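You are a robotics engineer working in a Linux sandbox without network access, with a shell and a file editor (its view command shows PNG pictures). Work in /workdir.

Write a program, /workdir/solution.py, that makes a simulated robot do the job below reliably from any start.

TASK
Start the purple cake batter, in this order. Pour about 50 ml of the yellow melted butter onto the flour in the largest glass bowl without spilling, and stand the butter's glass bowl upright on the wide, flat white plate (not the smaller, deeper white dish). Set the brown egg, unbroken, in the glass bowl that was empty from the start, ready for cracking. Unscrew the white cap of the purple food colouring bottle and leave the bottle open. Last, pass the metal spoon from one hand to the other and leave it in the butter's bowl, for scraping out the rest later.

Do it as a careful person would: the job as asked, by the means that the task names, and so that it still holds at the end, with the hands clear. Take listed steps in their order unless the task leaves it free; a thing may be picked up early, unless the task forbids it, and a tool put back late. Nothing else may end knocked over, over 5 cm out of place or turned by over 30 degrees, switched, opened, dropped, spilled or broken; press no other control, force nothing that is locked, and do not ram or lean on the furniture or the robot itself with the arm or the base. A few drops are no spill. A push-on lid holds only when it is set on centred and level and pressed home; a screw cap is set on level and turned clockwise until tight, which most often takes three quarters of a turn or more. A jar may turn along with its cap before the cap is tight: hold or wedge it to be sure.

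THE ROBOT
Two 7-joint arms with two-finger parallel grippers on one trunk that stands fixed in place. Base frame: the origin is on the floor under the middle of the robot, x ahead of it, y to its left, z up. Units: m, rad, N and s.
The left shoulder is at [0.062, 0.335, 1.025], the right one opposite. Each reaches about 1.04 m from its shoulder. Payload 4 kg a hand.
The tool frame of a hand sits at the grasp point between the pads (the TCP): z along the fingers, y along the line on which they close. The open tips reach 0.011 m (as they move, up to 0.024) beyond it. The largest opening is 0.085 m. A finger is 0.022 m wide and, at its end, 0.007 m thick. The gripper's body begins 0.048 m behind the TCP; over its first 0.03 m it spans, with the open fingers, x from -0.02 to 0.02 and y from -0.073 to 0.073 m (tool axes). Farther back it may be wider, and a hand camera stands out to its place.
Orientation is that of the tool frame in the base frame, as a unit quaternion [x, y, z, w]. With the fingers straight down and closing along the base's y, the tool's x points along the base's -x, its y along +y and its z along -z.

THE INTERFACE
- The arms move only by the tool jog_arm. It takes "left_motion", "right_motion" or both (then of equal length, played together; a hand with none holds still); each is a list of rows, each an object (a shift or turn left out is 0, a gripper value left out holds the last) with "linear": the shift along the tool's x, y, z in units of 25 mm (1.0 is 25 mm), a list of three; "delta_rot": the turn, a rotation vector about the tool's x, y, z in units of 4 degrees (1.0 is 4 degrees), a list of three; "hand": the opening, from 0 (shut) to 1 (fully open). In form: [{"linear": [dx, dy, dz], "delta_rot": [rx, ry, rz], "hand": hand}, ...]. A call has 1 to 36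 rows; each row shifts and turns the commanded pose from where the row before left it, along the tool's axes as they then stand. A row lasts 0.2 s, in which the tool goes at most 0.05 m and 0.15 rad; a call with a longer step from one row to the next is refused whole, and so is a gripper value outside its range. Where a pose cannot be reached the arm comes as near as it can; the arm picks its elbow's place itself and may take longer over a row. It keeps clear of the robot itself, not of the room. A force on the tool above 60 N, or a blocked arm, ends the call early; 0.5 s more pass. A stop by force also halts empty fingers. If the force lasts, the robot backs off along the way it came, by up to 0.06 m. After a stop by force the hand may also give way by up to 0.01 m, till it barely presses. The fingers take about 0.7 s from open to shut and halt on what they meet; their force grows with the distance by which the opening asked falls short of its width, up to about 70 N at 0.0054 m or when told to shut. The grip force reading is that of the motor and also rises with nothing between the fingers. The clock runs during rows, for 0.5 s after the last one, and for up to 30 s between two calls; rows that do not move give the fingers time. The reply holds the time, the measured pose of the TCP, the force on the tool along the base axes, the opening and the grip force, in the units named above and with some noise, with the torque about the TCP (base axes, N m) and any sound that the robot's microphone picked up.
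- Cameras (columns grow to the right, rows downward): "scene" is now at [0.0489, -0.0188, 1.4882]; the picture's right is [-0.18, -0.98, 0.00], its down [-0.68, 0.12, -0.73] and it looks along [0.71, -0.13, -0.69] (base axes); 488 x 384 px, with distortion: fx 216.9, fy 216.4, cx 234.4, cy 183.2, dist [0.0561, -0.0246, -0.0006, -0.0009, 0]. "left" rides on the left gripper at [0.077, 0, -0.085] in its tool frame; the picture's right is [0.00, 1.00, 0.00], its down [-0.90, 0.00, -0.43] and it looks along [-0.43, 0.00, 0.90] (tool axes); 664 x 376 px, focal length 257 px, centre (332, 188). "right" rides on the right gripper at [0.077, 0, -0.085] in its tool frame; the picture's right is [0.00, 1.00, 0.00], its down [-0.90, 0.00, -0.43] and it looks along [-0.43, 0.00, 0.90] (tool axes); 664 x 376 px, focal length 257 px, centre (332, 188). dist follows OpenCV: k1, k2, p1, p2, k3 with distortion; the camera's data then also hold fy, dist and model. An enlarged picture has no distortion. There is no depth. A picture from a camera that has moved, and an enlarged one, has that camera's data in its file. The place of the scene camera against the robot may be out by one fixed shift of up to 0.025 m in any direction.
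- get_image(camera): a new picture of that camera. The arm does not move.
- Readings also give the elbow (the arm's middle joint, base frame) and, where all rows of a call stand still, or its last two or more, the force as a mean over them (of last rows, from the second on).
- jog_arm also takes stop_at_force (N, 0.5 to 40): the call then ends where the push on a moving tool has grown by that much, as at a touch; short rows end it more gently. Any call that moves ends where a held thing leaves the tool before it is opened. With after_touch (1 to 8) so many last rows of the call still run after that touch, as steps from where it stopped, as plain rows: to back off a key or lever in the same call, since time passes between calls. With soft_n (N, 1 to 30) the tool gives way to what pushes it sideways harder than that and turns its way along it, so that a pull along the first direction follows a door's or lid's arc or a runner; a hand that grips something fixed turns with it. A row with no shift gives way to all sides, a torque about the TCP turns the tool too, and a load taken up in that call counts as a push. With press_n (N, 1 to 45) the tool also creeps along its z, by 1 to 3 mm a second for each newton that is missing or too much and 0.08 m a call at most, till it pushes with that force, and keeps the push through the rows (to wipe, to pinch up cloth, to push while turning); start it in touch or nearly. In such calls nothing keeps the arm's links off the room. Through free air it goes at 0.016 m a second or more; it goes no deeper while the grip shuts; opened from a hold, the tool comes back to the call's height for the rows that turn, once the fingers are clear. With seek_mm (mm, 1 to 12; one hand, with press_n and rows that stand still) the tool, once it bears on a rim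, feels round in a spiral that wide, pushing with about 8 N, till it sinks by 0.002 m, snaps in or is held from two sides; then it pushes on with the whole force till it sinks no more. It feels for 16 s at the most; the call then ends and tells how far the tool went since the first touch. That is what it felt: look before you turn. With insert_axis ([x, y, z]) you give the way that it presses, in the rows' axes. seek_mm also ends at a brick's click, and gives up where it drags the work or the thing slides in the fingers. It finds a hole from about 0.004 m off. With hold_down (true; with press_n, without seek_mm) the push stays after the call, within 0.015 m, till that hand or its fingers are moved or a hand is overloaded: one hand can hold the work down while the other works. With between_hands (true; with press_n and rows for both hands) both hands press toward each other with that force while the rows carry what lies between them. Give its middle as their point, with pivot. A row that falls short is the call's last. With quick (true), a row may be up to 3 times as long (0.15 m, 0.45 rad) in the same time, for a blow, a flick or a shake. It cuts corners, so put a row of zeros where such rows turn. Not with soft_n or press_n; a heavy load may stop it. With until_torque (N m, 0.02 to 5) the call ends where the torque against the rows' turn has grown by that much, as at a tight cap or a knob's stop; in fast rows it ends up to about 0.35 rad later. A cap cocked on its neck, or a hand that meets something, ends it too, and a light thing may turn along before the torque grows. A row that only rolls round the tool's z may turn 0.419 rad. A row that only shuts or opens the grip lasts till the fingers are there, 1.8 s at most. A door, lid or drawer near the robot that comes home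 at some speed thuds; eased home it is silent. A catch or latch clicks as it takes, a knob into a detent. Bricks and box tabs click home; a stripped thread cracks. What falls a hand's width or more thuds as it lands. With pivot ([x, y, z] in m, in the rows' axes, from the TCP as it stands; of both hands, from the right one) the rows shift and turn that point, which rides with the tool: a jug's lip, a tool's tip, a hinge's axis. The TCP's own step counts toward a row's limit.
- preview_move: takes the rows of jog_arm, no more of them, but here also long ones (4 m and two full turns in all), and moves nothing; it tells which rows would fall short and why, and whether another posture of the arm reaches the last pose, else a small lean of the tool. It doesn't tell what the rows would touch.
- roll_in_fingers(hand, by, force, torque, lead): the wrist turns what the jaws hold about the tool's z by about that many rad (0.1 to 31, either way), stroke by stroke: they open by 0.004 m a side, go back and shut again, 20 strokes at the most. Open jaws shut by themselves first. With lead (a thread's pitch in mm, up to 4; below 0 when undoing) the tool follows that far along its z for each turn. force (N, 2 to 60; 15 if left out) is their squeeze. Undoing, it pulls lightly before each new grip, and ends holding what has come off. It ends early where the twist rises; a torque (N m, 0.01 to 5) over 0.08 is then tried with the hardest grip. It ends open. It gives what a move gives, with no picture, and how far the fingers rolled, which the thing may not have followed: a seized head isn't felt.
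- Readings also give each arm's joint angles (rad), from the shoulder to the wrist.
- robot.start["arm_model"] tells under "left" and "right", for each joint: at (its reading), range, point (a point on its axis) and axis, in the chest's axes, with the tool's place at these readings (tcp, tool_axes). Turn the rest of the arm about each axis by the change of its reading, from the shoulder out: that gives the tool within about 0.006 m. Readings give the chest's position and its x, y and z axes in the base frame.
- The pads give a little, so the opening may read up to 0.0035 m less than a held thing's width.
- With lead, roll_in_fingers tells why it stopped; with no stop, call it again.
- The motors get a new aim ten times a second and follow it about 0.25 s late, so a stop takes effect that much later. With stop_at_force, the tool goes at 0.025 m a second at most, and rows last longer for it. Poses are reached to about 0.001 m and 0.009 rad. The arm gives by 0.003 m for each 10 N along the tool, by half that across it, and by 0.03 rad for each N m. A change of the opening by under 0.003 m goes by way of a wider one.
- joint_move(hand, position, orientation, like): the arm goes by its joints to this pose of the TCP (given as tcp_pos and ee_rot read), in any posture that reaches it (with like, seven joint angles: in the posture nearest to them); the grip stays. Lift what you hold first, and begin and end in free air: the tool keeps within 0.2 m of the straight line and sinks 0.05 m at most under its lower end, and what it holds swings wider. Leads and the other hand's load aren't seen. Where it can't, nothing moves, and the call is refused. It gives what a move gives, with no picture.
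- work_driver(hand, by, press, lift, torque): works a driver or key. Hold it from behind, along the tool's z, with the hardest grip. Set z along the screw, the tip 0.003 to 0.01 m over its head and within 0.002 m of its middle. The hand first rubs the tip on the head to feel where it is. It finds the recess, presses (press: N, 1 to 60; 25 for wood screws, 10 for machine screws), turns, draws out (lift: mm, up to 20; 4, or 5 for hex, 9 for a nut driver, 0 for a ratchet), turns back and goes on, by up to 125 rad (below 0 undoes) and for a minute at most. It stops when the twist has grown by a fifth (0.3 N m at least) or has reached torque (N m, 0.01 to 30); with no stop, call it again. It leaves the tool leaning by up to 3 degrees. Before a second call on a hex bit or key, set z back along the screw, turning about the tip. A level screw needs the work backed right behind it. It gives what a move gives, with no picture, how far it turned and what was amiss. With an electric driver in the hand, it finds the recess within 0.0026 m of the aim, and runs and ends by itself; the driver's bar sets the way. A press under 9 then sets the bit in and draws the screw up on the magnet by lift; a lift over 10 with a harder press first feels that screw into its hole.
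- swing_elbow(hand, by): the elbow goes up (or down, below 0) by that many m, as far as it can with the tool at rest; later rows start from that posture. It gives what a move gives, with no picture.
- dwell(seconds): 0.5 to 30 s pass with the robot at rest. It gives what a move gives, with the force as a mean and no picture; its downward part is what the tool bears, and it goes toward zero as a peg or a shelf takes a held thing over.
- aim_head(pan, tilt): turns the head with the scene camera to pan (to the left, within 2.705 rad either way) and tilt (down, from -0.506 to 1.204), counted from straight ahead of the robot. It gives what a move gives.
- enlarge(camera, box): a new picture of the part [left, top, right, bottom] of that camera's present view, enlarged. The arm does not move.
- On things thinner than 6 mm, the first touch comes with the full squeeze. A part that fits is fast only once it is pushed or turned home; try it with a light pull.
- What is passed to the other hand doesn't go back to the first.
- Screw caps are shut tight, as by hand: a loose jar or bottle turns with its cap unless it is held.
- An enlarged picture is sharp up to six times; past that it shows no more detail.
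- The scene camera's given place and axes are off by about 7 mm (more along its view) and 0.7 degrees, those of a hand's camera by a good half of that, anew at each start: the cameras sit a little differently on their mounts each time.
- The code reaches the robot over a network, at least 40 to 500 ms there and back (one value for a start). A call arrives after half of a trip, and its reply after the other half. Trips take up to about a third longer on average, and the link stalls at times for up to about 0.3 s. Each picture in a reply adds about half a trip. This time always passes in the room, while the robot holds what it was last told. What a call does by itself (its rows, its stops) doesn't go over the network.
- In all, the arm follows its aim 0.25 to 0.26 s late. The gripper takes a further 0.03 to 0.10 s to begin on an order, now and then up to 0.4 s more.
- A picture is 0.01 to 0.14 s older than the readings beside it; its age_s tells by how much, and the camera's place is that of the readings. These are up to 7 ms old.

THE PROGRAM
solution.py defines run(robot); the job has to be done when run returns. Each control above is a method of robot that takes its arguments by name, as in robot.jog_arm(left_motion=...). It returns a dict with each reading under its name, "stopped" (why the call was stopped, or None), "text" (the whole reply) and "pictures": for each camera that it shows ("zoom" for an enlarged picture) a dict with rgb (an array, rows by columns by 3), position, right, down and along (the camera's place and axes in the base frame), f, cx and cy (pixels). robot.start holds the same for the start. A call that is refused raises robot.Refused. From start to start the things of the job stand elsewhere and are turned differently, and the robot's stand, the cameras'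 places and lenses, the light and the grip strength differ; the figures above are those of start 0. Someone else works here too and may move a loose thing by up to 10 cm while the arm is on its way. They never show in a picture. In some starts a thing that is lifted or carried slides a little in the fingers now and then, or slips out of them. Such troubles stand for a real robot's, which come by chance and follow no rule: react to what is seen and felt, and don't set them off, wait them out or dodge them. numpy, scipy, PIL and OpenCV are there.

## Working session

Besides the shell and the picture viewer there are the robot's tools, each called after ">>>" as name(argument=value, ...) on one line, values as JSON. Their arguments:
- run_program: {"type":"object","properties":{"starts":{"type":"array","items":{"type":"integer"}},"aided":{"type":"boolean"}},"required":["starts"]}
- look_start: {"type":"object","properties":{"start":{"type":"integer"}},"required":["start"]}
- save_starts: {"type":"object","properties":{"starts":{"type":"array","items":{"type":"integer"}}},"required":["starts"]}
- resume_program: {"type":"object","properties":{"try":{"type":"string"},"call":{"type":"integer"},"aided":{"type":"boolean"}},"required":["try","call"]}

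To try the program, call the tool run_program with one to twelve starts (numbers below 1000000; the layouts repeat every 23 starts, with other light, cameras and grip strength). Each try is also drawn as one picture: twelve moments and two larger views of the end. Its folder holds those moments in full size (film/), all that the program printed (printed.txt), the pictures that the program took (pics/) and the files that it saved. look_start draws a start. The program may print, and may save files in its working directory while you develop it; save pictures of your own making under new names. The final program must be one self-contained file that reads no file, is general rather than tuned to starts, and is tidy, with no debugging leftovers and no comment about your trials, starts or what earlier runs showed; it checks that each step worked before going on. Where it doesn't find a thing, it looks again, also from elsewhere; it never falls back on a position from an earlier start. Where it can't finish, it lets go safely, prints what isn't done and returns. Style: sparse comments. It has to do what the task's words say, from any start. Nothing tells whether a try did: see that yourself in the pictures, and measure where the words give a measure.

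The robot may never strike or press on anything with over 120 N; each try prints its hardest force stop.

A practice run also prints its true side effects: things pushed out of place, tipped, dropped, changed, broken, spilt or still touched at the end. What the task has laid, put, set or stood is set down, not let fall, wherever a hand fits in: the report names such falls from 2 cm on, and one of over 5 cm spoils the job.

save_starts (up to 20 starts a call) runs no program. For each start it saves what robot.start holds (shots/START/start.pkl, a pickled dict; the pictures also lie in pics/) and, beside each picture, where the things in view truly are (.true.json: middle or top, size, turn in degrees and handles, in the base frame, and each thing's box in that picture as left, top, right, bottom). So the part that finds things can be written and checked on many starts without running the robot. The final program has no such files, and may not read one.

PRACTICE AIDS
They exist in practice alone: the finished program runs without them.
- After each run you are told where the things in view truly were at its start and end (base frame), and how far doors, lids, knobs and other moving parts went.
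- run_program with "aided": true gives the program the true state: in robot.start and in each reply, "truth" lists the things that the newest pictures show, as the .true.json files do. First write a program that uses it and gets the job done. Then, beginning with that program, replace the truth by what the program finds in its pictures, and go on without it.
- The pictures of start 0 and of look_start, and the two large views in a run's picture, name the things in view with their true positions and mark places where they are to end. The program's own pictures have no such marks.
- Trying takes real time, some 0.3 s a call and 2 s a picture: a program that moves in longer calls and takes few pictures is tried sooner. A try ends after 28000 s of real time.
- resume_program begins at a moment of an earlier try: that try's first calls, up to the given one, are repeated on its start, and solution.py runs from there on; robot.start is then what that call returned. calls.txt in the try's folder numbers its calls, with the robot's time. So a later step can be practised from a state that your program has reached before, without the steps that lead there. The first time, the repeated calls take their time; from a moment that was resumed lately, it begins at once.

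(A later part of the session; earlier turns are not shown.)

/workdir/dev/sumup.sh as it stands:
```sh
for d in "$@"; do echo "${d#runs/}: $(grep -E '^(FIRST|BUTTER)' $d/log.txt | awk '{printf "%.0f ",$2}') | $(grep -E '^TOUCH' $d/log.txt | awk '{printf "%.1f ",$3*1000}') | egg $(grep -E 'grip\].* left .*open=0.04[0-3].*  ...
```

>>> run_program(starts=[70,120,140,168,193,217], aided=true)

```text
start 70: the program ran to its end; ended at 472 s after 257 calls; force stops 0; side effects: none; picture: runs/014_start70/film.png
truly, at the start (base frame, m): glass butter bowl middle [0.733, -0.361, 0.878], turned 156.0 degrees; large glass mixing bowl middle [0.8, 0.001, 0.895], turned -90.0 degrees; side plate middle [0.499, -0.426, 0.86], turned -15.0 degrees; egg middle [0.551, 0.297, 0.878], turned -3.0 degrees; spare glass bowl middle [0.745, 0.395, 0.88], turned -94.0 degrees; food colouring bottle middle [0.649, 0.06, 0.898], turned -38.0 degrees; spoon middle [0.419, -0.093, 0.859], turned -2.0 degrees; bottle cap middle [0.649, 0.06, 0.941], turned -38.0 degrees
truly, at the end (base frame, m): glass butter bowl middle [0.501, -0.427, 0.885], turned 168.0 degrees; large glass mixing bowl middle [0.8, 0.001, 0.895], turned -90.0 degrees; side plate middle [0.499, -0.426, 0.86], turned -15.0 degrees; egg middle [0.743, 0.396, 0.874], turned -124.0 degrees; spare glass bowl middle [0.745, 0.395, 0.88], turned -94.0 degrees; food colouring bottle middle [0.63, 0.071, 0.898], turned -34.0 degrees; spoon middle [0.456, -0.452, 0.908], turned 39.0 degrees
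truly, parts that move: kitchen scale tare button slides from 0 (shut) to 2 (open) mm: -0 at the start, -0 to -0 on the way, -0 at the end; fast button slides from 0 (shut) to 3 (open) mm: -0 at the start, -0 to -0 on the way, -0 at the end; slow button slides from 0 (shut) to 3 (open) mm: -0 at the start, -0 to -0 on the way, -0 at the end; kitchen timer dial turns from 0 (shut) to 355 (open) degrees: 0 at the start, 0 to 0 on the way, 0 at the end

start 120: the program ran to its end; ended at 577 s after 317 calls; force stops 0; side effects: none; picture: runs/014_start120/film.png
truly, at the start (base frame, m): glass butter bowl middle [0.79, -0.253, 0.878], turned 100.0 degrees; large glass mixing bowl middle [0.794, 0.022, 0.895], turned -9.0 degrees; side plate middle [0.461, -0.428, 0.86], turned 44.0 degrees; egg middle [0.426, 0.432, 0.878], turned -131.0 degrees; spare glass bowl middle [0.613, 0.425, 0.88], turned 145.0 degrees; food colouring bottle middle [0.663, -0.237, 0.898], turned -70.0 degrees; spoon middle [0.57, -0.027, 0.859], turned -124.0 degrees; bottle cap middle [0.663, -0.237, 0.941], turned -70.0 degrees
truly, at the end (base frame, m): glass butter bowl middle [0.463, -0.428, 0.885], turned 100.0 degrees; large glass mixing bowl middle [0.794, 0.022, 0.895], turned -9.0 degrees; side plate middle [0.461, -0.428, 0.86], turned 44.0 degrees; egg middle [0.635, 0.439, 0.875], turned 128.0 degrees; spare glass bowl middle [0.613, 0.425, 0.88], turned 145.0 degrees; food colouring bottle middle [0.662, -0.239, 0.898], turned -64.0 degrees; spoon middle [0.422, -0.461, 0.908], turned 51.0 degrees
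truly, parts that move: kitchen scale tare button slides from 0 (shut) to 2 (open) mm: -0 at the start, -0 to -0 on the way, -0 at the end; fast button slides from 0 (shut) to 3 (open) mm: -0 at the start, -0 to -0 on the way, -0 at the end; slow button slides from 0 (shut) to 3 (open) mm: -0 at the start, -0 to -0 on the way, -0 at the end; kitchen timer dial turns from 0 (shut) to 355 (open) degrees: 0 at the start, 0 to 0 on the way, 0 at the end

start 140: the program ran to its end; ended at 496 s after 218 calls; force stops 0; side effects: none; picture: runs/014_start140/film.png
truly, at the start (base frame, m): glass butter bowl middle [0.771, -0.227, 0.878], turned -49.0 degrees; large glass mixing bowl middle [0.83, -0.027, 0.895], turned -1.0 degrees; side plate middle [0.497, -0.279, 0.86], turned 5.0 degrees; egg middle [0.452, 0.02, 0.878], turned -113.0 degrees; spare glass bowl middle [0.665, 0.305, 0.88], turned 38.0 degrees; food colouring bottle middle [0.62, -0.079, 0.898], turned 10.0 degrees; spoon middle [0.475, 0.197, 0.859], turned -132.0 degrees; bottle cap middle [0.62, -0.079, 0.941], turned 10.0 degrees
truly, at the end (base frame, m): glass butter bowl middle [0.497, -0.272, 0.885], turned -31.0 degrees; large glass mixing bowl middle [0.83, -0.027, 0.895], turned -1.0 degrees; side plate middle [0.497, -0.279, 0.86], turned 5.0 degrees; egg middle [0.657, 0.333, 0.876], turned -150.0 degrees; spare glass bowl middle [0.665, 0.305, 0.88], turned 38.0 degrees; food colouring bottle middle [0.621, -0.081, 0.898], turned 11.0 degrees; spoon middle [0.471, -0.315, 0.907], turned 62.0 degrees
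truly, parts that move: kitchen scale tare button slides from 0 (shut) to 2 (open) mm: -0 at the start, -0 to -0 on the way, -0 at the end; kitchen timer dial turns from 0 (shut) to 355 (open) degrees: 0 at the start, 0 to 0 on the way, 0 at the end

start 168: the program ran to its end; ended at 559 s after 290 calls; force stops 0; side effects: none; picture: runs/014_start168/film.png
truly, at the start (base frame, m): glass butter bowl middle [0.799, -0.241, 0.878], turned -169.0 degrees; large glass mixing bowl middle [0.833, -0.024, 0.895], turned 4.0 degrees; side plate middle [0.551, -0.433, 0.86], turned 0.0 degrees; egg middle [0.504, 0.195, 0.878], turned -80.0 degrees; spare glass bowl middle [0.677, 0.365, 0.88], turned -97.0 degrees; food colouring bottle middle [0.642, 0.073, 0.898], turned 105.0 degrees; spoon middle [0.523, -0.016, 0.859], turned -45.0 degrees; bottle cap middle [0.642, 0.073, 0.941], turned 105.0 degrees
truly, at the end (base frame, m): glass butter bowl middle [0.553, -0.434, 0.885], turned -168.0 degrees; large glass mixing bowl middle [0.833, -0.024, 0.895], turned 4.0 degrees; side plate middle [0.551, -0.433, 0.86], turned -1.0 degrees; egg middle [0.676, 0.365, 0.881], turned -77.0 degrees; spare glass bowl middle [0.676, 0.365, 0.88], turned -97.0 degrees; food colouring bottle middle [0.642, 0.073, 0.898], turned 106.0 degrees; spoon middle [0.515, -0.467, 0.907], turned 46.0 degrees
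truly, parts that move: kitchen scale tare button slides from 0 (shut) to 2 (open) mm: -0 at the start, -0 to -0 on the way, -0 at the end; kitchen timer dial turns from 0 (shut) to 355 (open) degrees: 0 at the start, 0 to 0 on the way, 0 at the end; slow button slides from 0 (shut) to 3 (open) mm: -0 at the start, -0 to -0 on the way, -0 at the end; fast button slides from 0 (shut) to 3 (open) mm: -0 at the start, -0 to -0 on the way, -0 at the end

start 193: the program ran to its end; ended at 189 s after 109 calls; force stops 0; side effects: none; picture: runs/014_start193/film.png
truly, at the start (base frame, m): glass butter bowl middle [0.716, -0.361, 0.878], turned 179.0 degrees; large glass mixing bowl middle [0.807, -0.094, 0.895], turned 1.0 degrees; side plate middle [0.437, -0.265, 0.86], turned 93.0 degrees; egg middle [0.574, -0.021, 0.878], turned -68.0 degrees; spare glass bowl middle [0.679, 0.194, 0.88], turned -16.0 degrees; food colouring bottle middle [0.648, 0.029, 0.898], turned -162.0 degrees; spoon middle [0.426, -0.053, 0.859], turned -152.0 degrees; bottle cap middle [0.648, 0.029, 0.941], turned -162.0 degrees
truly, at the end (base frame, m): glass butter bowl middle [0.441, -0.263, 0.885], turned -161.0 degrees; large glass mixing bowl middle [0.807, -0.094, 0.895], turned 1.0 degrees; side plate middle [0.437, -0.265, 0.86], turned 93.0 degrees; egg middle [0.598, -0.041, 0.87], turned -164.0 degrees; spare glass bowl middle [0.679, 0.194, 0.88], turned -16.0 degrees; food colouring bottle middle [0.648, 0.029, 0.898], turned -162.0 degrees; spoon middle [0.426, -0.053, 0.859], turned -152.0 degrees
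truly, parts that move: kitchen scale tare button slides from 0 (shut) to 2 (open) mm: -0 at the start, -0 to -0 on the way, -0 at the end; fast button slides from 0 (shut) to 3 (open) mm: -0 at the start, -0 to -0 on the way, -0 at the end; slow button slides from 0 (shut) to 3 (open) mm: -0 at the start, -0 to -0 on the way, -0 at the end; kitchen timer dial turns from 0 (shut) to 355 (open) degrees: 0 at the start, 0 to 0 on the way, 0 at the end

start 217: the program ran to its end; ended at 517 s after 271 calls; force stops 0; side effects: none; picture: runs/014_start217/film.png
truly, at the start (base frame, m): glass butter bowl middle [0.774, -0.332, 0.878], turned 90.0 degrees; large glass mixing bowl middle [0.809, -0.143, 0.895], turned 91.0 degrees; side plate middle [0.453, -0.474, 0.86], turned 14.0 degrees; egg middle [0.473, 0.269, 0.878], turned -67.0 degrees; spare glass bowl middle [0.681, 0.363, 0.88], turned -29.0 degrees; food colouring bottle middle [0.656, -0.212, 0.898], turned -144.0 degrees; spoon middle [0.546, 0.013, 0.859], turned 150.0 degrees; bottle cap middle [0.656, -0.212, 0.941], turned -144.0 degrees
truly, at the end (base frame, m): glass butter bowl middle [0.454, -0.474, 0.885], turned 75.0 degrees; large glass mixing bowl middle [0.809, -0.143, 0.895], turned 91.0 degrees; side plate middle [0.453, -0.474, 0.86], turned 14.0 degrees; egg middle [0.683, 0.365, 0.874], turned -57.0 degrees; spare glass bowl middle [0.681, 0.363, 0.88], turned -29.0 degrees; food colouring bottle middle [0.658, -0.218, 0.898], turned -124.0 degrees; spoon middle [0.413, -0.502, 0.907], turned 32.0 degrees
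truly, parts that move: kitchen scale tare button slides from 0 (shut) to 2 (open) mm: -0 at the start, -0 to -0 on the way, -0 at the end; fast button slides from 0 (shut) to 3 (open) mm: -0 at the start, -0 to -0 on the way, -0 at the end; slow button slides from 0 (shut) to 3 (open) mm: -0 at the start, -0 to -0 on the way, -0 at the end; kitchen timer dial turns from 0 (shut) to 355 (open) degrees: 0 at the start, 0 to 0 on the way, 0 at the end
```

```bash
cd /workdir; for r in runs/014_*; do echo "##### $r"; grep -E "^(Trying|DRILL|Not done|All done|The |FIRST|BUTTER|   text|TOUCH)|False" $r/log.txt | cut -c1-150 | sed -E 's/stopped in row.*the force on.*//' ; done
```

```text
##### runs/014_start120
FIRST 79.90390592149183
BUTTER 82.59327532077708
BUTTER 31.406786429940418
TOUCH True 0.001572046993902898 
DRILL drop egg
Trying to set the egg in the empty bowl: the egg slipped out
TOUCH True 0.0017992366966421702 
DRILL drop cap
Trying to open the bottle: the cap slipped out
Trying to open the bottle: the bottle could not be taken
TOUCH True -0.00035246856315573893 
DRILL drop spoon
TOUCH True -0.015203889424659778 
All done.
##### runs/014_start140
FIRST 79.01453987163289
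BUTTER 78.1288336598482
BUTTER 28.76566279824154
TOUCH True 0.006988368427153557 
DRILL drop egg
TOUCH True 0.022500000000000075 
DRILL drop cap
Trying to open the bottle: the cap slipped out
  t=324.7 pic142 note bottle left False true [0.621, -0.081, 0.898] yaw 11.0 tilt 0
TAKE bottle 0 False 0.0 0.0
TOUCH True -0.00017202121231163492 
  t=402.7 pic173 note spoon left False true [0.557, 0.156, 0.859] yaw -138.0 tilt 17
TAKE spoon 0 False 0.0 0.0
Trying to pass the spoon: the fingers missed the spoon
  t=411.9 pic179 note spoon scene False true [0.557, 0.156, 0.859] yaw -138.0 tilt 17
DRILL drop spoon
  t=468.7 pic208 note butter scene False true [0.497, -0.273, 0.885] yaw -31.0 tilt 0
TOUCH True -0.008799609151295296 
All done.
##### runs/014_start168
FIRST 79.01453987163289
BUTTER 79.90390592149183
BUTTER 31.406786429940418
TOUCH True -0.0014770679176133727 
DRILL drop egg
Trying to set the egg in the empty bowl: the egg slipped out
Trying to set the egg in the empty bowl: the egg could not be taken
  t=244.4 pic125 note empty scene False true [0.677, 0.365, 0.88] yaw -97.0 tilt 0
  t=244.4 pic126 note empty left False true [0.677, 0.365, 0.88] yaw -97.0 tilt 0
TOUCH True 0.00028878151167721633 
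DRILL drop cap
Trying to open the bottle: the cap slipped out
TOUCH True -0.0004303435972196068 
DRILL drop spoon
  t=534.1 pic280 note butter scene False true [0.553, -0.434, 0.885] yaw -168.0 tilt 0
TOUCH True -0.013480712781398063 
All done.
##### runs/014_start193
FIRST 79.90390592149183
BUTTER 79.90390592149183
BUTTER 26.844311572864278
TOUCH True 0.002567465626915233 
DRILL drop egg
Trying to set the egg in the empty bowl: the egg slipped out
  t=168.2 pic87 note egg scene False true [0.598, -0.041, 0.87] yaw -164.0 tilt 93
  t=168.2 pic88 note egg left False true [0.598, -0.041, 0.87] yaw -164.0 tilt 93
  t=173.1 pic90 note egg scene False true [0.598, -0.041, 0.87] yaw -164.0 tilt 93
Trying to set the egg in the empty bowl: the left hand finds no way
Trying to set the egg in the empty bowl: the left hand finds no way
Trying to set the egg in the empty bowl: the left hand finds no way
Not done: set the egg in the empty bowl; open the bottle; pass the spoon; leave the spoon in the butter's bowl
##### runs/014_start217
FIRST 79.01453987163289
BUTTER 78.1288336598482
BUTTER 32.081396406279595
TOUCH True 0.0007852493003764893 
DRILL drop egg
  t=162.3 pic79 note empty scene False true [0.681, 0.363, 0.88] yaw -29.0 tilt 0
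Trying to set the egg in the empty bowl: the egg slipped out
  t=171.2 pic85 note egg scene False true [0.534, 0.156, 0.87] yaw -53.0 tilt 98
  t=171.2 pic86 note egg left False true [0.534, 0.156, 0.87] yaw -53.0 tilt 98
  t=176.1 pic88 note egg scene False true [0.534, 0.156, 0.87] yaw -53.0 tilt 98
TOUCH True 0.0010861086856600588 
DRILL drop cap
Trying to open the bottle: the cap slipped out
TOUCH True -0.0008152528942524384 
DRILL drop spoon
TOUCH True -0.01914709815685245 
All done.
##### runs/014_start70
FIRST 79.90390592149183
BUTTER 80.79693935527496
BUTTER 31.406786429940418
TOUCH True -8.950394563078667e-05 
DRILL drop egg
  t=150.1 pic78 note empty scene False true [0.745, 0.395, 0.88] yaw -94.0 tilt 0
Trying to set the egg in the empty bowl: the egg slipped out
  t=158.0 pic84 note egg scene False true [0.509, 0.282, 0.87] yaw -123.0 tilt 104
  t=158.0 pic85 note egg left False true [0.509, 0.282, 0.87] yaw -123.0 tilt 104
  t=162.7 pic87 note egg scene False true [0.509, 0.282, 0.87] yaw -123.0 tilt 104
  t=178.9 pic101 note empty scene False true [0.745, 0.395, 0.88] yaw -94.0 tilt 0
TOUCH True 0.0007000000000000339 
DRILL drop cap
Trying to open the bottle: the cap slipped out
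Trying to open the bottle: the left hand did not arrive: it fell short
   text 198 ["left hand out of reach, approached as far as the arm can: row 1 (row 1: the arm can't take that pose from this posture; short by 0.0 m a
TOUCH True -0.0006552276254823131 
DRILL drop spoon
  t=449.1 pic247 note butter scene False true [0.501, -0.428, 0.885] yaw 168.0 tilt 0
TOUCH True -0.016462061411015805 
All done.
```

```bash
cd /workdir; echo 168; sed -n '/DRILL drop egg/,/=== open_bottle/p' runs/014_start168/log.txt | cut -c1-200 | sed -E 's/ q=.* F=/ F=/' | head -70
```

```text
168
DRILL drop egg
[77 grip] t=169.8 left p=[0.5032, 0.1956, 0.9078] F=[0.1, 0.8, 0.0] T=[-0.01, 0.0, 0.02] open=0.0576 gf=0.3 stop=None
[79 grip] t=172.7 left p=[0.5033, 0.1956, 0.9081] F=[-0.2, -0.4, 0.9] T=[-0.04, 0.02, -0.01] open=0.0396 gf=2.1 stop=None
  t=172.7 pic80 note empty scene True at [0.6767 0.3667 0.8801] yaw 0 tilt 0.0 ERR [-0.3  1.7  0.1] true [0.677, 0.365, 0.88] yaw -97.0 tilt 0
PLAN left 11 4 0.06 3
Trying to set the egg in the empty bowl: the egg slipped out
=== recover t=176.7 call 81 01:22:17
[82 grip] t=178.0 left p=[0.6757, 0.3681, 0.9736] F=[-0.8, -0.2, -0.1] T=[0.01, 0.01, 0.0] open=0.0636 gf=0.1 stop=None
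[84 grip] t=181.3 right p=[0.3007, -0.5494, 1.2] F=[0.3, 0.1, -0.2] T=[-0.03, 0.02, -0.02] open=0.0598 gf=0.0 stop=None
=== set_egg t=181.3 call 84 01:22:21
  t=181.3 pic85 note empty scene True at [0.6766 0.3666 0.8801] yaw 0 tilt 0.0 ERR [-0.4  1.6  0.1] true [0.677, 0.365, 0.88] yaw -97.0 tilt 0
  t=181.3 pic86 note egg scene True at [0.5073 0.1971 0.8716] yaw 0 tilt 90.0 ERR [ 1.3  1.1 -5.4] true [0.506, 0.196, 0.877] yaw -77.0 tilt 36
[87 grip] t=183.9 left p=[0.6659, 0.3704, 1.0434] F=[-0.1, 0.0, -0.1] T=[0.0, 0.02, -0.02] open=0.0754 gf=0.0 stop=None
  t=183.9 pic88 note egg scene True at [0.5072 0.1971 0.8716] yaw 0 tilt 90.0 ERR [ 1.2  1.1 -5.4] true [0.506, 0.196, 0.877] yaw -77.0 tilt 36
PLAN left 6 4 0.89 1
  t=187.2 pic90 note egg left True at [0.5051 0.1973 0.8781] yaw 0 tilt 0.0 ERR [-0.9  1.3  1.1] true [0.506, 0.196, 0.877] yaw -77.0 tilt 36
TAKE egg 0.12 True 0.006 0.002
  t=189.7 pic92 note egg left True at [0.5047 0.1967 0.8781] yaw 0 tilt 0.0 ERR [-1.3  0.7  1.1] true [0.506, 0.196, 0.877] yaw -77.0 tilt 36
TAKE egg 0.06 True 0.0007 0.001
[93 jog] t=193.8 left p=[0.5035, 0.1966, 0.8859] F=[-0.1, -0.3, 0.2] T=[0.04, 0.04, 0.0] open=0.0754 gf=0.1 stop=None
  t=193.8 pic94 note egg left True at [0.4988 0.1917 0.8716] yaw 0 tilt 90.0 ERR [-7.2 -4.3 -5.4] true [0.506, 0.196, 0.877] yaw -77.0 tilt 36
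TAKE egg 0 True 0.008 0.104
  t=196.9 pic96 note egg left True at [0.5052 0.1972 0.8781] yaw 0 tilt 0.0 ERR [-0.8  1.2  1.1] true [0.506, 0.196, 0.877] yaw -77.0 tilt 36
PLAN left 27 4 0.41 1
  t=199.6 pic98 note egg left True at [0.5046 0.1978 0.8781] yaw 0 tilt 0.0 ERR [-1.4  1.8  1.1] true [0.506, 0.196, 0.877] yaw -77.0 tilt 36
TAKE egg 0.12 True 0.0008 0.001
  t=202.5 pic100 note egg left True at [0.5048 0.1961 0.8781] yaw 0 tilt 0.0 ERR [-1.2  0.1  1.1] true [0.506, 0.196, 0.877] yaw -77.0 tilt 36
TAKE egg 0.06 True 0.0016 0.003
[101 jog] t=206.8 left p=[0.5035, 0.1962, 0.8858] F=[0.9, 0.4, -0.5] T=[0.0, 0.01, 0.03] open=0.0754 gf=0.1 stop=None
  t=206.8 pic102 note egg left True at [0.5039 0.1889 0.8716] yaw 0 tilt 90.0 ERR [-2.1 -7.1 -5.4] true [0.506, 0.196, 0.877] yaw -77.0 tilt 36
TAKE egg 0 True 0.0077 0.561
  t=210.2 pic104 note egg left True at [0.5049 0.1976 0.8781] yaw 0 tilt 0.0 ERR [-1.1  1.6  1.1] true [0.506, 0.196, 0.877] yaw -77.0 tilt 36
PLAN left 27 4 0.35 1
  t=214.9 pic106 note egg left True at [0.5049 0.1946 0.8781] yaw 0 tilt 0.0 ERR [-1.1 -1.4  1.1] true [0.506, 0.196, 0.877] yaw -77.0 tilt 36
TAKE egg 0.12 True 0.003 0.006
  t=217.8 pic108 note egg left True at [0.5046 0.197  0.8716] yaw 0 tilt 90.0 ERR [-1.4  1.  -5.4] true [0.506, 0.196, 0.877] yaw -77.0 tilt 36
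TAKE egg 0.06 True 0.0063 1.117
  t=220.5 pic110 note egg left True at [0.5043 0.1955 0.8716] yaw 0 tilt 90.0 ERR [-1.7 -0.5 -5.4] true [0.506, 0.196, 0.877] yaw -77.0 tilt 36
PLAN left 6 4 0.71 1
  t=225.4 pic112 note egg left True at [0.5006 0.1924 0.8716] yaw 0 tilt 90.0 ERR [-5.4 -3.6 -5.4] true [0.506, 0.196, 0.877] yaw -77.0 tilt 36
TAKE egg 0.12 True 0.0048 0.63
  t=227.4 pic114 note egg left True at [0.5005 0.1923 0.8716] yaw 0 tilt 90.0 ERR [-5.5 -3.7 -5.4] true [0.506, 0.196, 0.877] yaw -77.0 tilt 36
PLAN left 6 4 0.62 1
  t=230.3 pic116 note egg left True at [0.5053 0.1973 0.8781] yaw 0 tilt 0.0 ERR [-0.7  1.3  1.1] true [0.506, 0.196, 0.877] yaw -77.0 tilt 36
TAKE egg 0.12 True 0.0074 0.062
  t=233.0 pic118 note egg left True at [0.5047 0.1963 0.8781] yaw 0 tilt 0.0 ERR [-1.3  0.3  1.1] true [0.506, 0.196, 0.877] yaw -77.0 tilt 36
TAKE egg 0.06 True 0.0011 0.002
[119 jog] t=236.9 left p=[0.504, 0.1958, 0.8845] F=[0.0, 0.3, 0.1] T=[0.03, 0.0, 0.01] open=0.0754 gf=0.0 stop=None
  t=236.9 pic120 note egg left True at [0.4994 0.1913 0.8716] yaw 0 tilt 90.0 ERR [-6.6 -4.7 -5.4] true [0.506, 0.196, 0.877] yaw -77.0 tilt 36
TAKE egg 0 True 0.0077 0.258
Trying to set the egg in the empty bowl: the egg could not be taken
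=== recover t=240.1 call 121 01:23:24
[122 grip] t=241.2 left p=[0.4872, 0.2018, 0.9999] F=[0.1, -0.3, -0.2] T=[-0.01, -0.01, 0.02] open=0.085 gf=0.1 stop=None
[124 grip] t=244.4 right p=[0.3007, -0.5493, 1.2] F=[0.4, -0.2, -1.1] T=[-0.01, -0.01, 0.02] open=0.085 gf=0.1 stop=None
=== set_egg t=244.4 call 124 01:23:28
  t=244.4 pic125 note empty scene False true [0.677, 0.365, 0.88] yaw -97.0 tilt 0
  t=244.4 pic126 note empty left False true [0.677, 0.365, 0.88] yaw -97.0 tilt 0
PLAN left 1 1 0.8 1
  t=248.8 pic128 note empty scene True at [0.6766 0.3666 0.8801] yaw 0 tilt 0.0 ERR [-0.4  1.6  0.1] true [0.677, 0.365, 0.88] yaw -97.0 tilt 0
  t=248.8 pic129 note egg scene True at [0.5071 0.1972 0.8716] yaw 0 tilt 90.0 ERR [ 1.1  1.2 -5.4] true [0.506, 0.196, 0.877] yaw -77.0 tilt 36
[130 grip] t=251.3 left p=[0.2986, 0.5505, 1.2009] F=[0.0, -0.2, 1.0] T=[0.0, 0.0, 0.0] open=0.0751 gf=0.1 stop=None
  t=251.3 pic131 note egg scene True at [0.5085 0.198  0.8716] yaw 0 tilt 90.0 ERR [ 2.5  2.  -5.4] true [0.506, 0.196, 0.877] yaw -77.0 tilt 36
PLAN left 6 4 0.28 1
  t=255.8 pic133 note egg left True at [0.5054 0.1973 0.8781] yaw 0 tilt 0.0 ERR [-0.6  1.3  1.1] true [0.506, 0.196, 0.877] yaw -77.0 tilt 36
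TAKE egg 0.12 True 0.0054 0.014
  t=258.5 pic135 note egg left True at [0.505  0.1964 0.8781] yaw 0 tilt 0.0 ERR [-1.   0.4  1.1] true [0.506, 0.196, 0.877] yaw -77.0 tilt 36
TAKE egg 0.06 True 0.001 0.002
[136 jog] t=262.9 left p=[0.5046, 0.1964, 0.8865] F=[0.2, -0.2, 0.4] T=[-0.01, 0.02, 0.01] open=0.0751 gf=0.0 stop=None
  t=262.9 pic137 note egg left True at [0.4996 0.1906 0.8716] yaw 0 tilt 90.0 ERR [-6.4 -5.4 -5.4] true [0.506, 0.196, 0.877] yaw -77.0 tilt 36
TAKE egg 0 True 0.0081 0.321
```

```bash
cd /workdir; echo 120; sed -n '/DRILL drop cap/,/=== pass_spoon/p' runs/014_start120/log.txt | cut -c1-200 | sed -E 's/ q=.* F=/ F=/' | head -60; echo 70;  sed -n '/DRILL drop cap/,/=== pass_spoon/p' runs/014_start70/log.txt | cut -c1-260 | head -50
```

```text
120
DRILL drop cap
[143 grip] t=277.2 right p=[0.6627, -0.2379, 0.9894] F=[-1.3, -0.7, 0.5] T=[0.0, 0.02, -0.04] open=0.0388 gf=0.0 stop=None
[145 grip] t=280.4 right p=[0.6627, -0.2379, 0.9894] F=[0.4, 1.1, 0.8] T=[-0.03, 0.0, 0.03] open=0.0 gf=54.5 stop=None
=== lay_cap t=280.4 call 145 01:24:25
PLAN right 32 24 5.5 3
Trying to open the bottle: the cap slipped out
=== recover t=283.9 call 146 01:24:30
[147 grip] t=285.2 left p=[0.6556, -0.2331, 0.9089] F=[-0.2, -0.2, -0.3] T=[0.01, -0.02, 0.02] open=0.0576 gf=0.0 stop=None
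[149 grip] t=288.4 right p=[0.7135, -0.1517, 0.9126] F=[-0.9, 0.9, 0.2] T=[0.02, 0.03, -0.02] open=0.0245 gf=0.0 stop=None
=== open_bottle t=290.3 call 150 01:24:36
PLAN left 1 1 1.85 1
PLAN right 1 1 3.07 swing
  t=306.0 pic155 note bottle scene True at [ 0.6623 -0.2375  0.8981] yaw 0 tilt 0.0 ERR [-0.7  0.5  0.1] true [0.663, -0.238, 0.898] yaw -73.0 tilt 0
  t=306.0 pic157 note bottle scene True at [ 0.6623 -0.2376  0.8981] yaw 0 tilt 0.0 ERR [-0.7  0.4  0.1] true [0.663, -0.238, 0.898] yaw -73.0 tilt 0
[158 grip] t=308.2 left p=[0.299, 0.5503, 1.2022] F=[-0.6, 0.3, 0.2] T=[0.02, 0.02, -0.01] open=0.0708 gf=0.0 stop=None
  t=308.2 pic159 note bottle scene True at [ 0.6623 -0.2376  0.8981] yaw 0 tilt 0.0 ERR [-0.7  0.4  0.1] true [0.663, -0.238, 0.898] yaw -73.0 tilt 0
PLAN left 24 10 0.74 3
  t=315.3 pic161 note bottle left True at [ 0.6618 -0.2371  0.8981] yaw 0 tilt 0.0 ERR [-1.2  0.9  0.1] true [0.663, -0.238, 0.898] yaw -73.0 tilt 0
TAKE bottle 0.1 True 0.0007 0.0
  t=317.2 pic163 note bottle left True at [ 0.6623 -0.2369  0.8981] yaw 0 tilt 0.0 ERR [-0.7  1.1  0.1] true [0.663, -0.238, 0.898] yaw -73.0 tilt 0
TAKE bottle 0.06 True 0.0006 0.0
[164 jog] t=320.7 left p=[0.6516, -0.2314, 0.9024] F=[-0.7, -0.5, 0.3] T=[0.03, -0.03, -0.03] open=0.0708 gf=0.1 stop=None
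  t=320.7 pic165 note bottle left True at [ 0.6699 -0.239   0.8981] yaw 0 tilt 0.0 ERR [ 6.9 -1.   0.1] true [0.663, -0.238, 0.898] yaw -73.0 tilt 0
TAKE bottle 0 True 0.0079 0.0
  t=323.2 pic167 note bottle left True at [ 0.6622 -0.2365  0.8981] yaw 0 tilt 0.0 ERR [-0.8  1.5  0.1] true [0.663, -0.238, 0.898] yaw -73.0 tilt 0
PLAN left 24 14 0.82 1
  t=324.8 pic169 note bottle left True at [ 0.6618 -0.2366  0.8981] yaw 0 tilt 0.0 ERR [-1.2  1.4  0.1] true [0.663, -0.238, 0.898] yaw -73.0 tilt 0
TAKE bottle 0.1 True 0.0004 0.0
  t=326.7 pic171 note bottle left True at [ 0.6622 -0.2371  0.8981] yaw 0 tilt 0.0 ERR [-0.8  0.9  0.1] true [0.663, -0.238, 0.898] yaw -73.0 tilt 0
TAKE bottle 0.06 True 0.0007 0.0
[172 jog] t=330.4 left p=[0.6523, -0.2344, 0.9047] F=[-0.3, 0.2, 0.2] T=[0.0, -0.01, 0.03] open=0.0708 gf=0.0 stop=None
  t=330.4 pic173 note bottle left True at [ 0.669  -0.2404  0.8981] yaw 0 tilt 0.0 ERR [ 6.  -2.4  0.1] true [0.663, -0.238, 0.898] yaw -73.0 tilt 0
TAKE bottle 0 True 0.0075 0.0
  t=332.9 pic175 note bottle left True at [ 0.6619 -0.237   0.8981] yaw 0 tilt 0.0 ERR [-1.1  1.   0.1] true [0.663, -0.238, 0.898] yaw -73.0 tilt 0
PLAN left 24 11 0.91 1
  t=334.9 pic177 note bottle left True at [ 0.6618 -0.237   0.8981] yaw 0 tilt 0.0 ERR [-1.2  1.   0.1] true [0.663, -0.238, 0.898] yaw -73.0 tilt 0
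TAKE bottle 0.1 True 0.0001 0.0
  t=336.8 pic179 note bottle left True at [ 0.6621 -0.2371  0.8981] yaw 0 tilt 0.0 ERR [-0.9  0.9  0.1] true [0.663, -0.238, 0.898] yaw -73.0 tilt 0
TAKE bottle 0.06 True 0.0002 0.0
[180 jog] t=340.5 left p=[0.6519, -0.2347, 0.9027] F=[-0.6, 0.0, 0.1] T=[0.01, 0.02, 0.04] open=0.0708 gf=0.1 stop=None
  t=340.5 pic181 note bottle left True at [ 0.6697 -0.2378  0.8981] yaw 0 tilt 0.0 ERR [6.7 0.2 0.1] true [0.663, -0.238, 0.898] yaw -73.0 tilt 0
TAKE bottle 0 True 0.0077 0.0
  t=343.0 pic183 note bottle left True at [ 0.6619 -0.237   0.8981] yaw 0 tilt 0.0 ERR [-1.1  1.   0.1] true [0.663, -0.238, 0.898] yaw -73.0 tilt 0
PLAN left 24 13 0.82 1
  t=344.6 pic185 note bottle left True at [ 0.6617 -0.237   0.8981] yaw 0 tilt 0.0 ERR [-1.3  1.   0.1] true [0.663, -0.238, 0.898] yaw -73.0 tilt 0
TAKE bottle 0.1 True 0.0002 0.0
  t=346.4 pic187 note bottle left True at [ 0.6623 -0.237   0.8981] yaw 0 tilt 0.0 ERR [-0.7  1.   0.1] true [0.663, -0.238, 0.898] yaw -73.0 tilt 0
TAKE bottle 0.06 True 0.0006 0.0
[188 jog] t=350.0 left p=[0.6524, -0.2358, 0.9041] F=[0.1, 0.3, 0.9] T=[-0.01, 0.0, 0.0] open=0.0708 gf=0.0 stop=None
  t=350.0 pic189 note bottle left True at [ 0.6694 -0.2377  0.8981] yaw 0 tilt 0.0 ERR [6.4 0.3 0.1] true [0.663, -0.238, 0.898] yaw -73.0 tilt 0
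TAKE bottle 0 True 0.0071 0.0
  t=352.6 pic191 note bottle left True at [ 0.6617 -0.2369  0.8981] yaw 0 tilt 0.0 ERR [-1.3  1.1  0.1] true [0.663, -0.238, 0.898] yaw -73.0 tilt 0
PLAN left 24 12 0.81 1
  t=354.3 pic193 note bottle left True at [ 0.6616 -0.2369  0.8981] yaw 0 tilt 0.0 ERR [-1.4  1.1  0.1] true [0.663, -0.238, 0.898] yaw -73.0 tilt 0
TAKE bottle 0.1 True 0.0001 0.0
  t=356.3 pic195 note bottle left True at [ 0.6622 -0.237   0.8981] yaw 0 tilt 0.0 ERR [-0.8  1.   0.1] true [0.663, -0.238, 0.898] yaw -73.0 tilt 0
TAKE bottle 0.06 True 0.0006 0.0
[196 jog] t=360.0 left p=[0.6531, -0.2342, 0.9032] F=[-0.2, 0.7, -0.1] T=[0.01, -0.04, -0.02] open=0.0708 gf=0.2 stop=None
  t=360.0 pic197 note bottle left True at [ 0.6702 -0.2379  0.8981] yaw 0 tilt 0.0 ERR [7.2 0.1 0.1] true [0.663, -0.238, 0.898] yaw -73.0 tilt 0
TAKE bottle 0 True 0.008 0.0
70
DRILL drop cap
[140 grip] t=256.9 left p=[0.6474, 0.0621, 0.99] q=[0.483, 0.908, 0.209, 0.618, -0.168, 1.628, -1.405] F=[0.4, 0.1, -0.7] T=[-0.03, -0.03, 0.02] open=0.0381 gf=0.1 stop=None
[142 grip] t=259.8 left p=[0.6474, 0.0621, 0.99] q=[0.483, 0.908, 0.209, 0.618, -0.166, 1.628, -1.405] F=[-0.1, 0.6, 0.6] T=[0.0, 0.0, 0.01] open=0.0001 gf=49.5 stop=None
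=== lay_cap t=259.8 call 142 01:24:03
PLAN left 32 16 4.01 3
Trying to open the bottle: the cap slipped out
=== recover t=263.8 call 143 01:24:14
[144 grip] t=265.0 left p=[0.6485, 0.2012, 0.9148] q=[0.305, 0.803, 0.204, 1.075, -0.155, 1.278, -1.159] F=[-0.1, -0.4, -0.4] T=[-0.02, -0.01, -0.02] open=0.0247 gf=0.1 stop=None
[146 grip] t=268.1 right p=[0.6374, 0.0603, 0.9057] q=[0.522, 1.051, -0.545, 1.864, 2.464, 1.414, -2.585] F=[-0.6, -0.3, -0.5] T=[0.0, -0.01, -0.02] open=0.0562 gf=0.1 stop=None
=== open_bottle t=269.9 call 147 01:24:22
PLAN left 1 1 0.62 1
PLAN right 1 1 0.32 3
  t=279.6 pic150 note bottle scene True at [0.6458 0.0644 0.8983] yaw 0 tilt 0.0 ERR [-1.2  1.4  0.3] true [0.647, 0.063, 0.898] yaw -37.0 tilt 0
  t=279.6 pic152 note bottle scene True at [0.6458 0.0642 0.8983] yaw 0 tilt 0.0 ERR [-1.2  1.2  0.3] true [0.647, 0.063, 0.898] yaw -37.0 tilt 0
[153 grip] t=281.4 right p=[0.2991, -0.55, 1.1984] q=[0.592, -0.433, 0.873, 1.578, 0.332, 1.532, 0.021] F=[-0.3, 0.0, 0.0] T=[0.03, -0.02, 0.01] open=0.0704 gf=0.0 stop=None
  t=281.4 pic154 note bottle scene True at [0.6458 0.0642 0.8983] yaw 0 tilt 0.0 ERR [-1.2  1.2  0.3] true [0.647, 0.063, 0.898] yaw -37.0 tilt 0
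PLAN right 24 22 0.82 3
  t=288.6 pic157 note bottle right True at [0.6463 0.0641 0.8983] yaw 0 tilt 0.0 ERR [-0.7  1.1  0.3] true [0.647, 0.063, 0.898] yaw -37.0 tilt 0
TAKE bottle 0.1 True 0.0005 0.0
  t=290.4 pic159 note bottle right True at [0.6456 0.0639 0.8983] yaw 0 tilt 0.0 ERR [-1.4  0.9  0.3] true [0.647, 0.063, 0.898] yaw -37.0 tilt 0
TAKE bottle 0.06 True 0.0007 0.0
[160 jog] t=293.9 right p=[0.636, 0.0617, 0.903] q=[0.513, 1.066, -0.559, 1.866, 2.484, 1.433, -2.587] F=[0.1, 1.0, -0.2] T=[0.0, 0.01, 0.0] open=0.0704 gf=0.0 stop=None
  t=293.9 pic161 note bottle right True at [0.6513 0.0658 0.8983] yaw 0 tilt 0.0 ERR [4.3 2.8 0.3] true [0.647, 0.063, 0.898] yaw -37.0 tilt 0
TAKE bottle 0 True 0.006 0.0
[162 grip] t=296.1 right p=[0.6357, 0.0619, 0.903] q=[0.513, 1.066, -0.559, 1.866, 2.484, 1.433, -2.587] F=[0.7, -0.4, 0.0] T=[-0.02, 0.03, 0.0] open=0.0315 gf=60.0 stop=None
PLAN right 5 4 0.14 1
[166 grip] t=300.3 left p=[0.3012, 0.5524, 1.2001] q=[-0.106, -0.209, 0.599, 1.559, -0.003, 1.478, 0.415] F=[0.7, 0.5, -0.6] T=[0.02, 0.03, -0.04] open=0.0401 gf=0.1 stop=None
PLAN left 12 12 -1.65 1
[169 jog] t=307.7 left p=[0.6368, 0.0736, 0.9574] q=[0.424, 0.859, 0.017, 0.817, -0.012, 1.466, 0.279] F=[0.4, -0.7, -0.3] T=[0.03, 0.0, -0.03] open=0.0401 gf=0.0 stop=None
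[170 grip] t=308.9 left p=[0.6347, 0.0699, 0.9589] q=[0.424, 0.857, 0.012, 0.815, -0.016, 1.47, 0.284] F=[-3.1, -2.8, 1.0] T=[-0.04, 0.04, 0.0] open=0.023 gf=61.8 stop=None
Trying to open the bottle: the left hand did not arrive: it fell short
=== recover t=313.8 call 172 01:25:10
[173 grip] t=315.8 left p=[0.6401, 0.0822, 0.9593] q=[0.541, 0.867, 0.361, 0.82, -0.255, 1.491, -1.347] F=[0.1, -0.4, -0.9] T=[0.0, -0.03, 0.02] open=0.0443 gf=0.1 stop=None
[175 grip] t=318.9 right p=[0.62, 0.0694, 0.9019] q=[0.545, 1.072, -0.569, 1.878, 2.457, 1.468, -2.592] F=[0.4, -0.4, -0.4] T=[-0.02, 0.01, 0.01] open=0.0563 gf=0.1 stop=None
=== open_bottle t=320.7 call 176 01:25:17
PLAN left 1 1 1.23 1
PLAN right 1 1 0.73 3
  t=330.7 pic179 note bottle scene True at [0.6306 0.0718 0.8983] yaw 0 tilt 0.0 ERR [-0.4  0.8  0.3] true [0.631, 0.071, 0.898] yaw -34.0 tilt 0
  t=330.7 pic181 note bottle scene True at [0.6307 0.0719 0.8983] yaw 0 tilt 0.0 ERR [-0.3  0.9  0.3] true [0.631, 0.071, 0.898] yaw -34.0 tilt 0
[182 grip] t=332.5 right p=[0.3022, -0.5517, 1.2002] q=[0.593, -0.421, 0.883, 1.567, 0.323, 1.531, 0.038] F=[-0.7, 0.5, -0.2] T=[-0.01, 0.02, 0.01] open=0.0704 gf=0.0 stop=None
  t=332.5 pic183 note bottle scene True at [0.6307 0.0719 0.8983] yaw 0 tilt 0.0 ERR [-0.3  0.9  0.3] true [0.631, 0.071, 0.898] yaw -34.0 tilt 0
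PLAN right 24 12 1.56 4
  t=340.7 pic186 note bottle right True at [0.6302 0.0701 0.8983] yaw 0 tilt 0.0 ERR [-0.8 -0.9  0.3] true [0.631, 0.071, 0.898] yaw -34.0 tilt 0
TAKE bottle 0.1 True 0.0018 0.0
  t=342.4 pic188 note bottle right True at [0.63   0.0698 0.8983] yaw 0 tilt 0.0 ERR [-1.  -1.2  0.3] true [0.631, 0.071, 0.898] yaw -34.0 tilt 0
TAKE bottle 0.06 True 0.0004 0.0
[189 jog] t=346.0 right p=[0.6271, 0.0615, 0.9034] q=[0.503, 1.025, 0.431, 1.759, -2.166, 1.431, 2.601] F=[0.0, 0.1, -0.5] T=[0.03, -0.03, 0.01] open=0.0704 gf=0.1 stop=None
  t=346.0 pic190 note bottle right True at [0.6326 0.0752 0.8983] yaw 0 tilt 0.0 ERR [1.6 4.2 0.3] true [0.631, 0.071, 0.898] yaw -34.0 tilt 0
TAKE bottle 0 True 0.006 0.0
[191 grip] t=347.7 right p=[0.6267, 0.0615, 0.9039] q=[0.503, 1.023, 0.431, 1.761, -2.166, 1.431, 2.602] F=[0.3, 0.0, 0.1] T=[0.0, 0.01, 0.01] open=0.0315 gf=62.2 stop=None
```

```bash
cd /workdir; cat runs/01[02]_*/log.txt | grep -E "^TAKE [a-z]+ 0 " | awk '{print $2,$4,$5,$6}' | sort -k1,1 -k3,3n | awk '{a[$1]=a[$1]" "($2=="True"?"":"!")$3*1000} END{for(k in a) print k,a[k]}'; cat runs/01[02]_*/log.txt | grep -E "^TAKE [a-z]+ 0 " | awk '{print $2,$6}' | sort -k1,1 -k2,2n | awk '{a[$1]=$2} END{for(k in a) print "max twist",k,a[k]}'; bash dev/sumup.sh runs/01[02]_* | cut -d'|' -f3 | tr '\n' ' '; grep -h -E 'grip\].* left .*open=0.04[0-3].* gf=[0-9.]+' runs/01[02]_*/log.txt | sed -E 's/.*(open=[0-9.]+ gf=[0-9.]+).*/\1/' | awk -F'gf=' '$2>1' | sort | tr '\n' ';'
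```

```text
butter  0.1 0.1 0.1 0.2 0.2 0.2 0.2 0.3 0.3 0.3 0.3 0.3 0.4 0.4 0.4 0.5 0.5 0.5 0.5 0.5 0.6 0.6 0.6 0.7
spoon  0.1 0.1 0.1 0.1 0.2 0.2 0.2 0.2 0.2 0.2 0.2 0.3 0.4 0.4 0.5 0.5 0.6 0.6 0.6 0.8 0.8 0.8 0.9 0.9 0.9 1 1 1 1 1.3 1.4 1.4 1.4 1.6 1.7 1.8 1.8 1.9 2.3 2.8 2.8 3 3.2 3.6 4 4.3 4.6 5.1 5.6 7.3 78.2
egg  0.1 0.2 0.2 0.2 0.2 0.3 0.3 0.3 0.3 0.4 0.4 0.4 0.4 0.5 0.5 0.5 0.5 0.6 0.6 0.6 0.7 0.7 0.7 0.7 0.9 1.1
bottle  !0 !0 0.2 0.3 0.3 0.3 0.4 0.5 0.5 0.5 0.5 0.6 0.7 0.7 0.7 0.7 0.8 0.8 0.9 1.1 1.1 1.2 1.3 2.1
max twist butter 0.001
max twist spoon 0.048
max twist egg 0.038
max twist bottle 0.0
 egg 13.4   egg 16.4   egg 10.0   egg 7.6   egg 5.1   egg 12.7   egg 1.6 2.9 6.5   egg 8.2   egg 5.3   egg 11.1   egg 17.5   egg 11.7   egg 20.9   egg 14.8   egg 25.3   egg 21.1   egg 5.3   egg 11.5   egg 20.4   egg 20.0   egg 16.8   egg 26.4   egg 31.5   egg 11.4  open=0.0402 gf=5.3;open=0.0406 gf=1.6;open=0.0411 gf=2.9;open=0.0411 gf=6.5;open=0.0414 gf=5.1;open=0.0415 gf=5.3;open=0.0416 gf=11.4;open=0.0416 gf=11.5;open=0.0416 gf=14.8;open=0.0416 gf=20.0;open=0.0417 gf=16.8;open=0.0418 gf=8.2;open=0.0419 gf=12.7;open=0.042 gf=7.6;open=0.0422 gf=25.3;open=0.0423 gf=10.0;open=0.0424 gf=11.1;open=0.0424 gf=17.5;open=0.0424 gf=20.9;open=0.0424 gf=21.1;open=0.0424 gf=31.5;open=0.0427 gf=20.4;open=0.0428 gf=11.7;open=0.0428 gf=13.4;open=0.0428 gf=16.4;open=0.0428 gf=26.4;
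```

```bash
cd /workdir; cut -c1-100 runs/011_start4/log.txt | grep -E "^0\.0"; for r in runs/01[02]_*; do echo "$r $(grep -E 'grip\].* left .*open=0.07[0-9]* gf' $r/log.txt | head -1| sed -E 's/.*(open=[0-9.]+).*/\1/') $(grep -E 'grip\].* left .*open=0.04[0-3].* gf=[0-9.]+' $r/log.txt | sed -E 's/.*(open=[0-9.]+ gf=[0-9.]+).*/\1/' | awk -F'gf=' '$2>1' | tr '\n' ' ') max $(grep -E 'grip\].* left ' $r/log.txt | sed -E 's/.*gf=([0-9.]+).*/\1/' | sort -n | tail -1) | $(grep -E '^TOUCH' -B1 $r/log.txt | grep -E 'left .*open=0.04[0-3]' | sed -E 's/.*(open=[0-9.]+ gf=[0-9.]+).*/\1/' | tr '\n' ' ')"; done
```

```text
0.0393 0.041 11.5 [] {'name': 'egg', 'centre': [0.356, 0.092, 0.87], 'size': [0.043, 0.043, 0.057], 
0.0388 0.041 11.5 [] {'name': 'egg', 'centre': [0.356, 0.092, 0.87], 'size': [0.043, 0.043, 0.057], 
0.0383 0.041 18.8 [] {'name': 'egg', 'centre': [0.356, 0.092, 0.87], 'size': [0.043, 0.043, 0.057], 
0.0378 0.041 18.3 [] {'name': 'egg', 'centre': [0.356, 0.092, 0.87], 'size': [0.043, 0.043, 0.057], 
0.0373 0.041 25.4 [] {'name': 'egg', 'centre': [0.356, 0.092, 0.87], 'size': [0.043, 0.043, 0.057], 
0.0368 0.041 26.2 [] {'name': 'egg', 'centre': [0.356, 0.092, 0.87], 'size': [0.043, 0.043, 0.057], 
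0.036 0.041 32.6 [] {'name': 'egg', 'centre': [0.356, 0.092, 0.87], 'size': [0.043, 0.043, 0.057], '
0.035 0.041 39.0 [] {'name': 'egg', 'centre': [0.356, 0.092, 0.87], 'size': [0.043, 0.043, 0.057], '
runs/010_start1 open=0.0751 open=0.0428 gf=13.4  max 73.0 | open=0.0428 gf=12.7 
runs/010_start10 open=0.0753 open=0.0428 gf=16.4  max 65.2 | open=0.0428 gf=17.1 
runs/010_start11 open=0.0751 open=0.0423 gf=10.0  max 55.6 | open=0.0423 gf=9.9 
runs/010_start2 open=0.0754 open=0.042 gf=7.6  max 70.0 | open=0.0417 gf=7.0 
runs/010_start23 open=0.0751 open=0.0414 gf=5.1  max 56.3 | open=0.0414 gf=5.8 
runs/010_start26 open=0.0754 open=0.0419 gf=12.7  max 61.8 | open=0.0419 gf=13.0 
runs/010_start4 open=0.0753 open=0.0406 gf=1.6 open=0.0411 gf=2.9 open=0.0411 gf=6.5  max 66.9 | open=0.0411 gf=6.0 
runs/010_start5 open=0.0753 open=0.0418 gf=8.2  max 67.1 | open=0.0418 gf=8.3 
runs/010_start6 open=0.0751 open=0.0415 gf=5.3  max 56.4 | open=0.0415 gf=5.0 
runs/010_start7 open=0.0751 open=0.0424 gf=11.1  max 73.8 | open=0.0424 gf=11.2 
runs/010_start8 open=0.075 open=0.0424 gf=17.5  max 58.7 | open=0.0424 gf=17.2 
runs/010_start9 open=0.0753 open=0.0428 gf=11.7  max 68.8 | open=0.0428 gf=11.5 
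runs/012_start115010 open=0.0753 open=0.0424 gf=20.9  max 57.2 | open=0.0424 gf=22.0 
runs/012_start1153 open=0.0756 open=0.0416 gf=14.8  max 55.0 | open=0.0416 gf=15.3 
runs/012_start230011 open=0.0752 open=0.0422 gf=25.3  max 56.0 | open=0.0422 gf=25.4 
runs/012_start23008 open=0.0751 open=0.0424 gf=21.1  max 55.9 | open=0.0424 gf=19.0 
runs/012_start2304 open=0.0752 open=0.0402 gf=5.3  max 53.7 | open=0.0402 gf=4.6 
runs/012_start460 open=0.0752 open=0.0416 gf=11.5  max 64.9 | open=0.0416 gf=11.8 
runs/012_start46009 open=0.0749 open=0.0427 gf=20.4  max 72.2 | open=0.0427 gf=20.8 
runs/012_start4605 open=0.0752 open=0.0416 gf=20.0  max 68.8 | open=0.0416 gf=19.5 
runs/012_start6906 open=0.075 open=0.0417 gf=16.8  max 59.8 | open=0.0417 gf=16.9 
runs/012_start691 open=0.0752 open=0.0428 gf=26.4  max 68.7 | open=0.0428 gf=25.8 
runs/012_start9207 open=0.0753 open=0.0424 gf=31.5  max 73.7 | open=0.0424 gf=31.2 
runs/012_start922 open=0.0752 open=0.0416 gf=11.4  max 62.6 | open=0.0416 gf=12.0 
```

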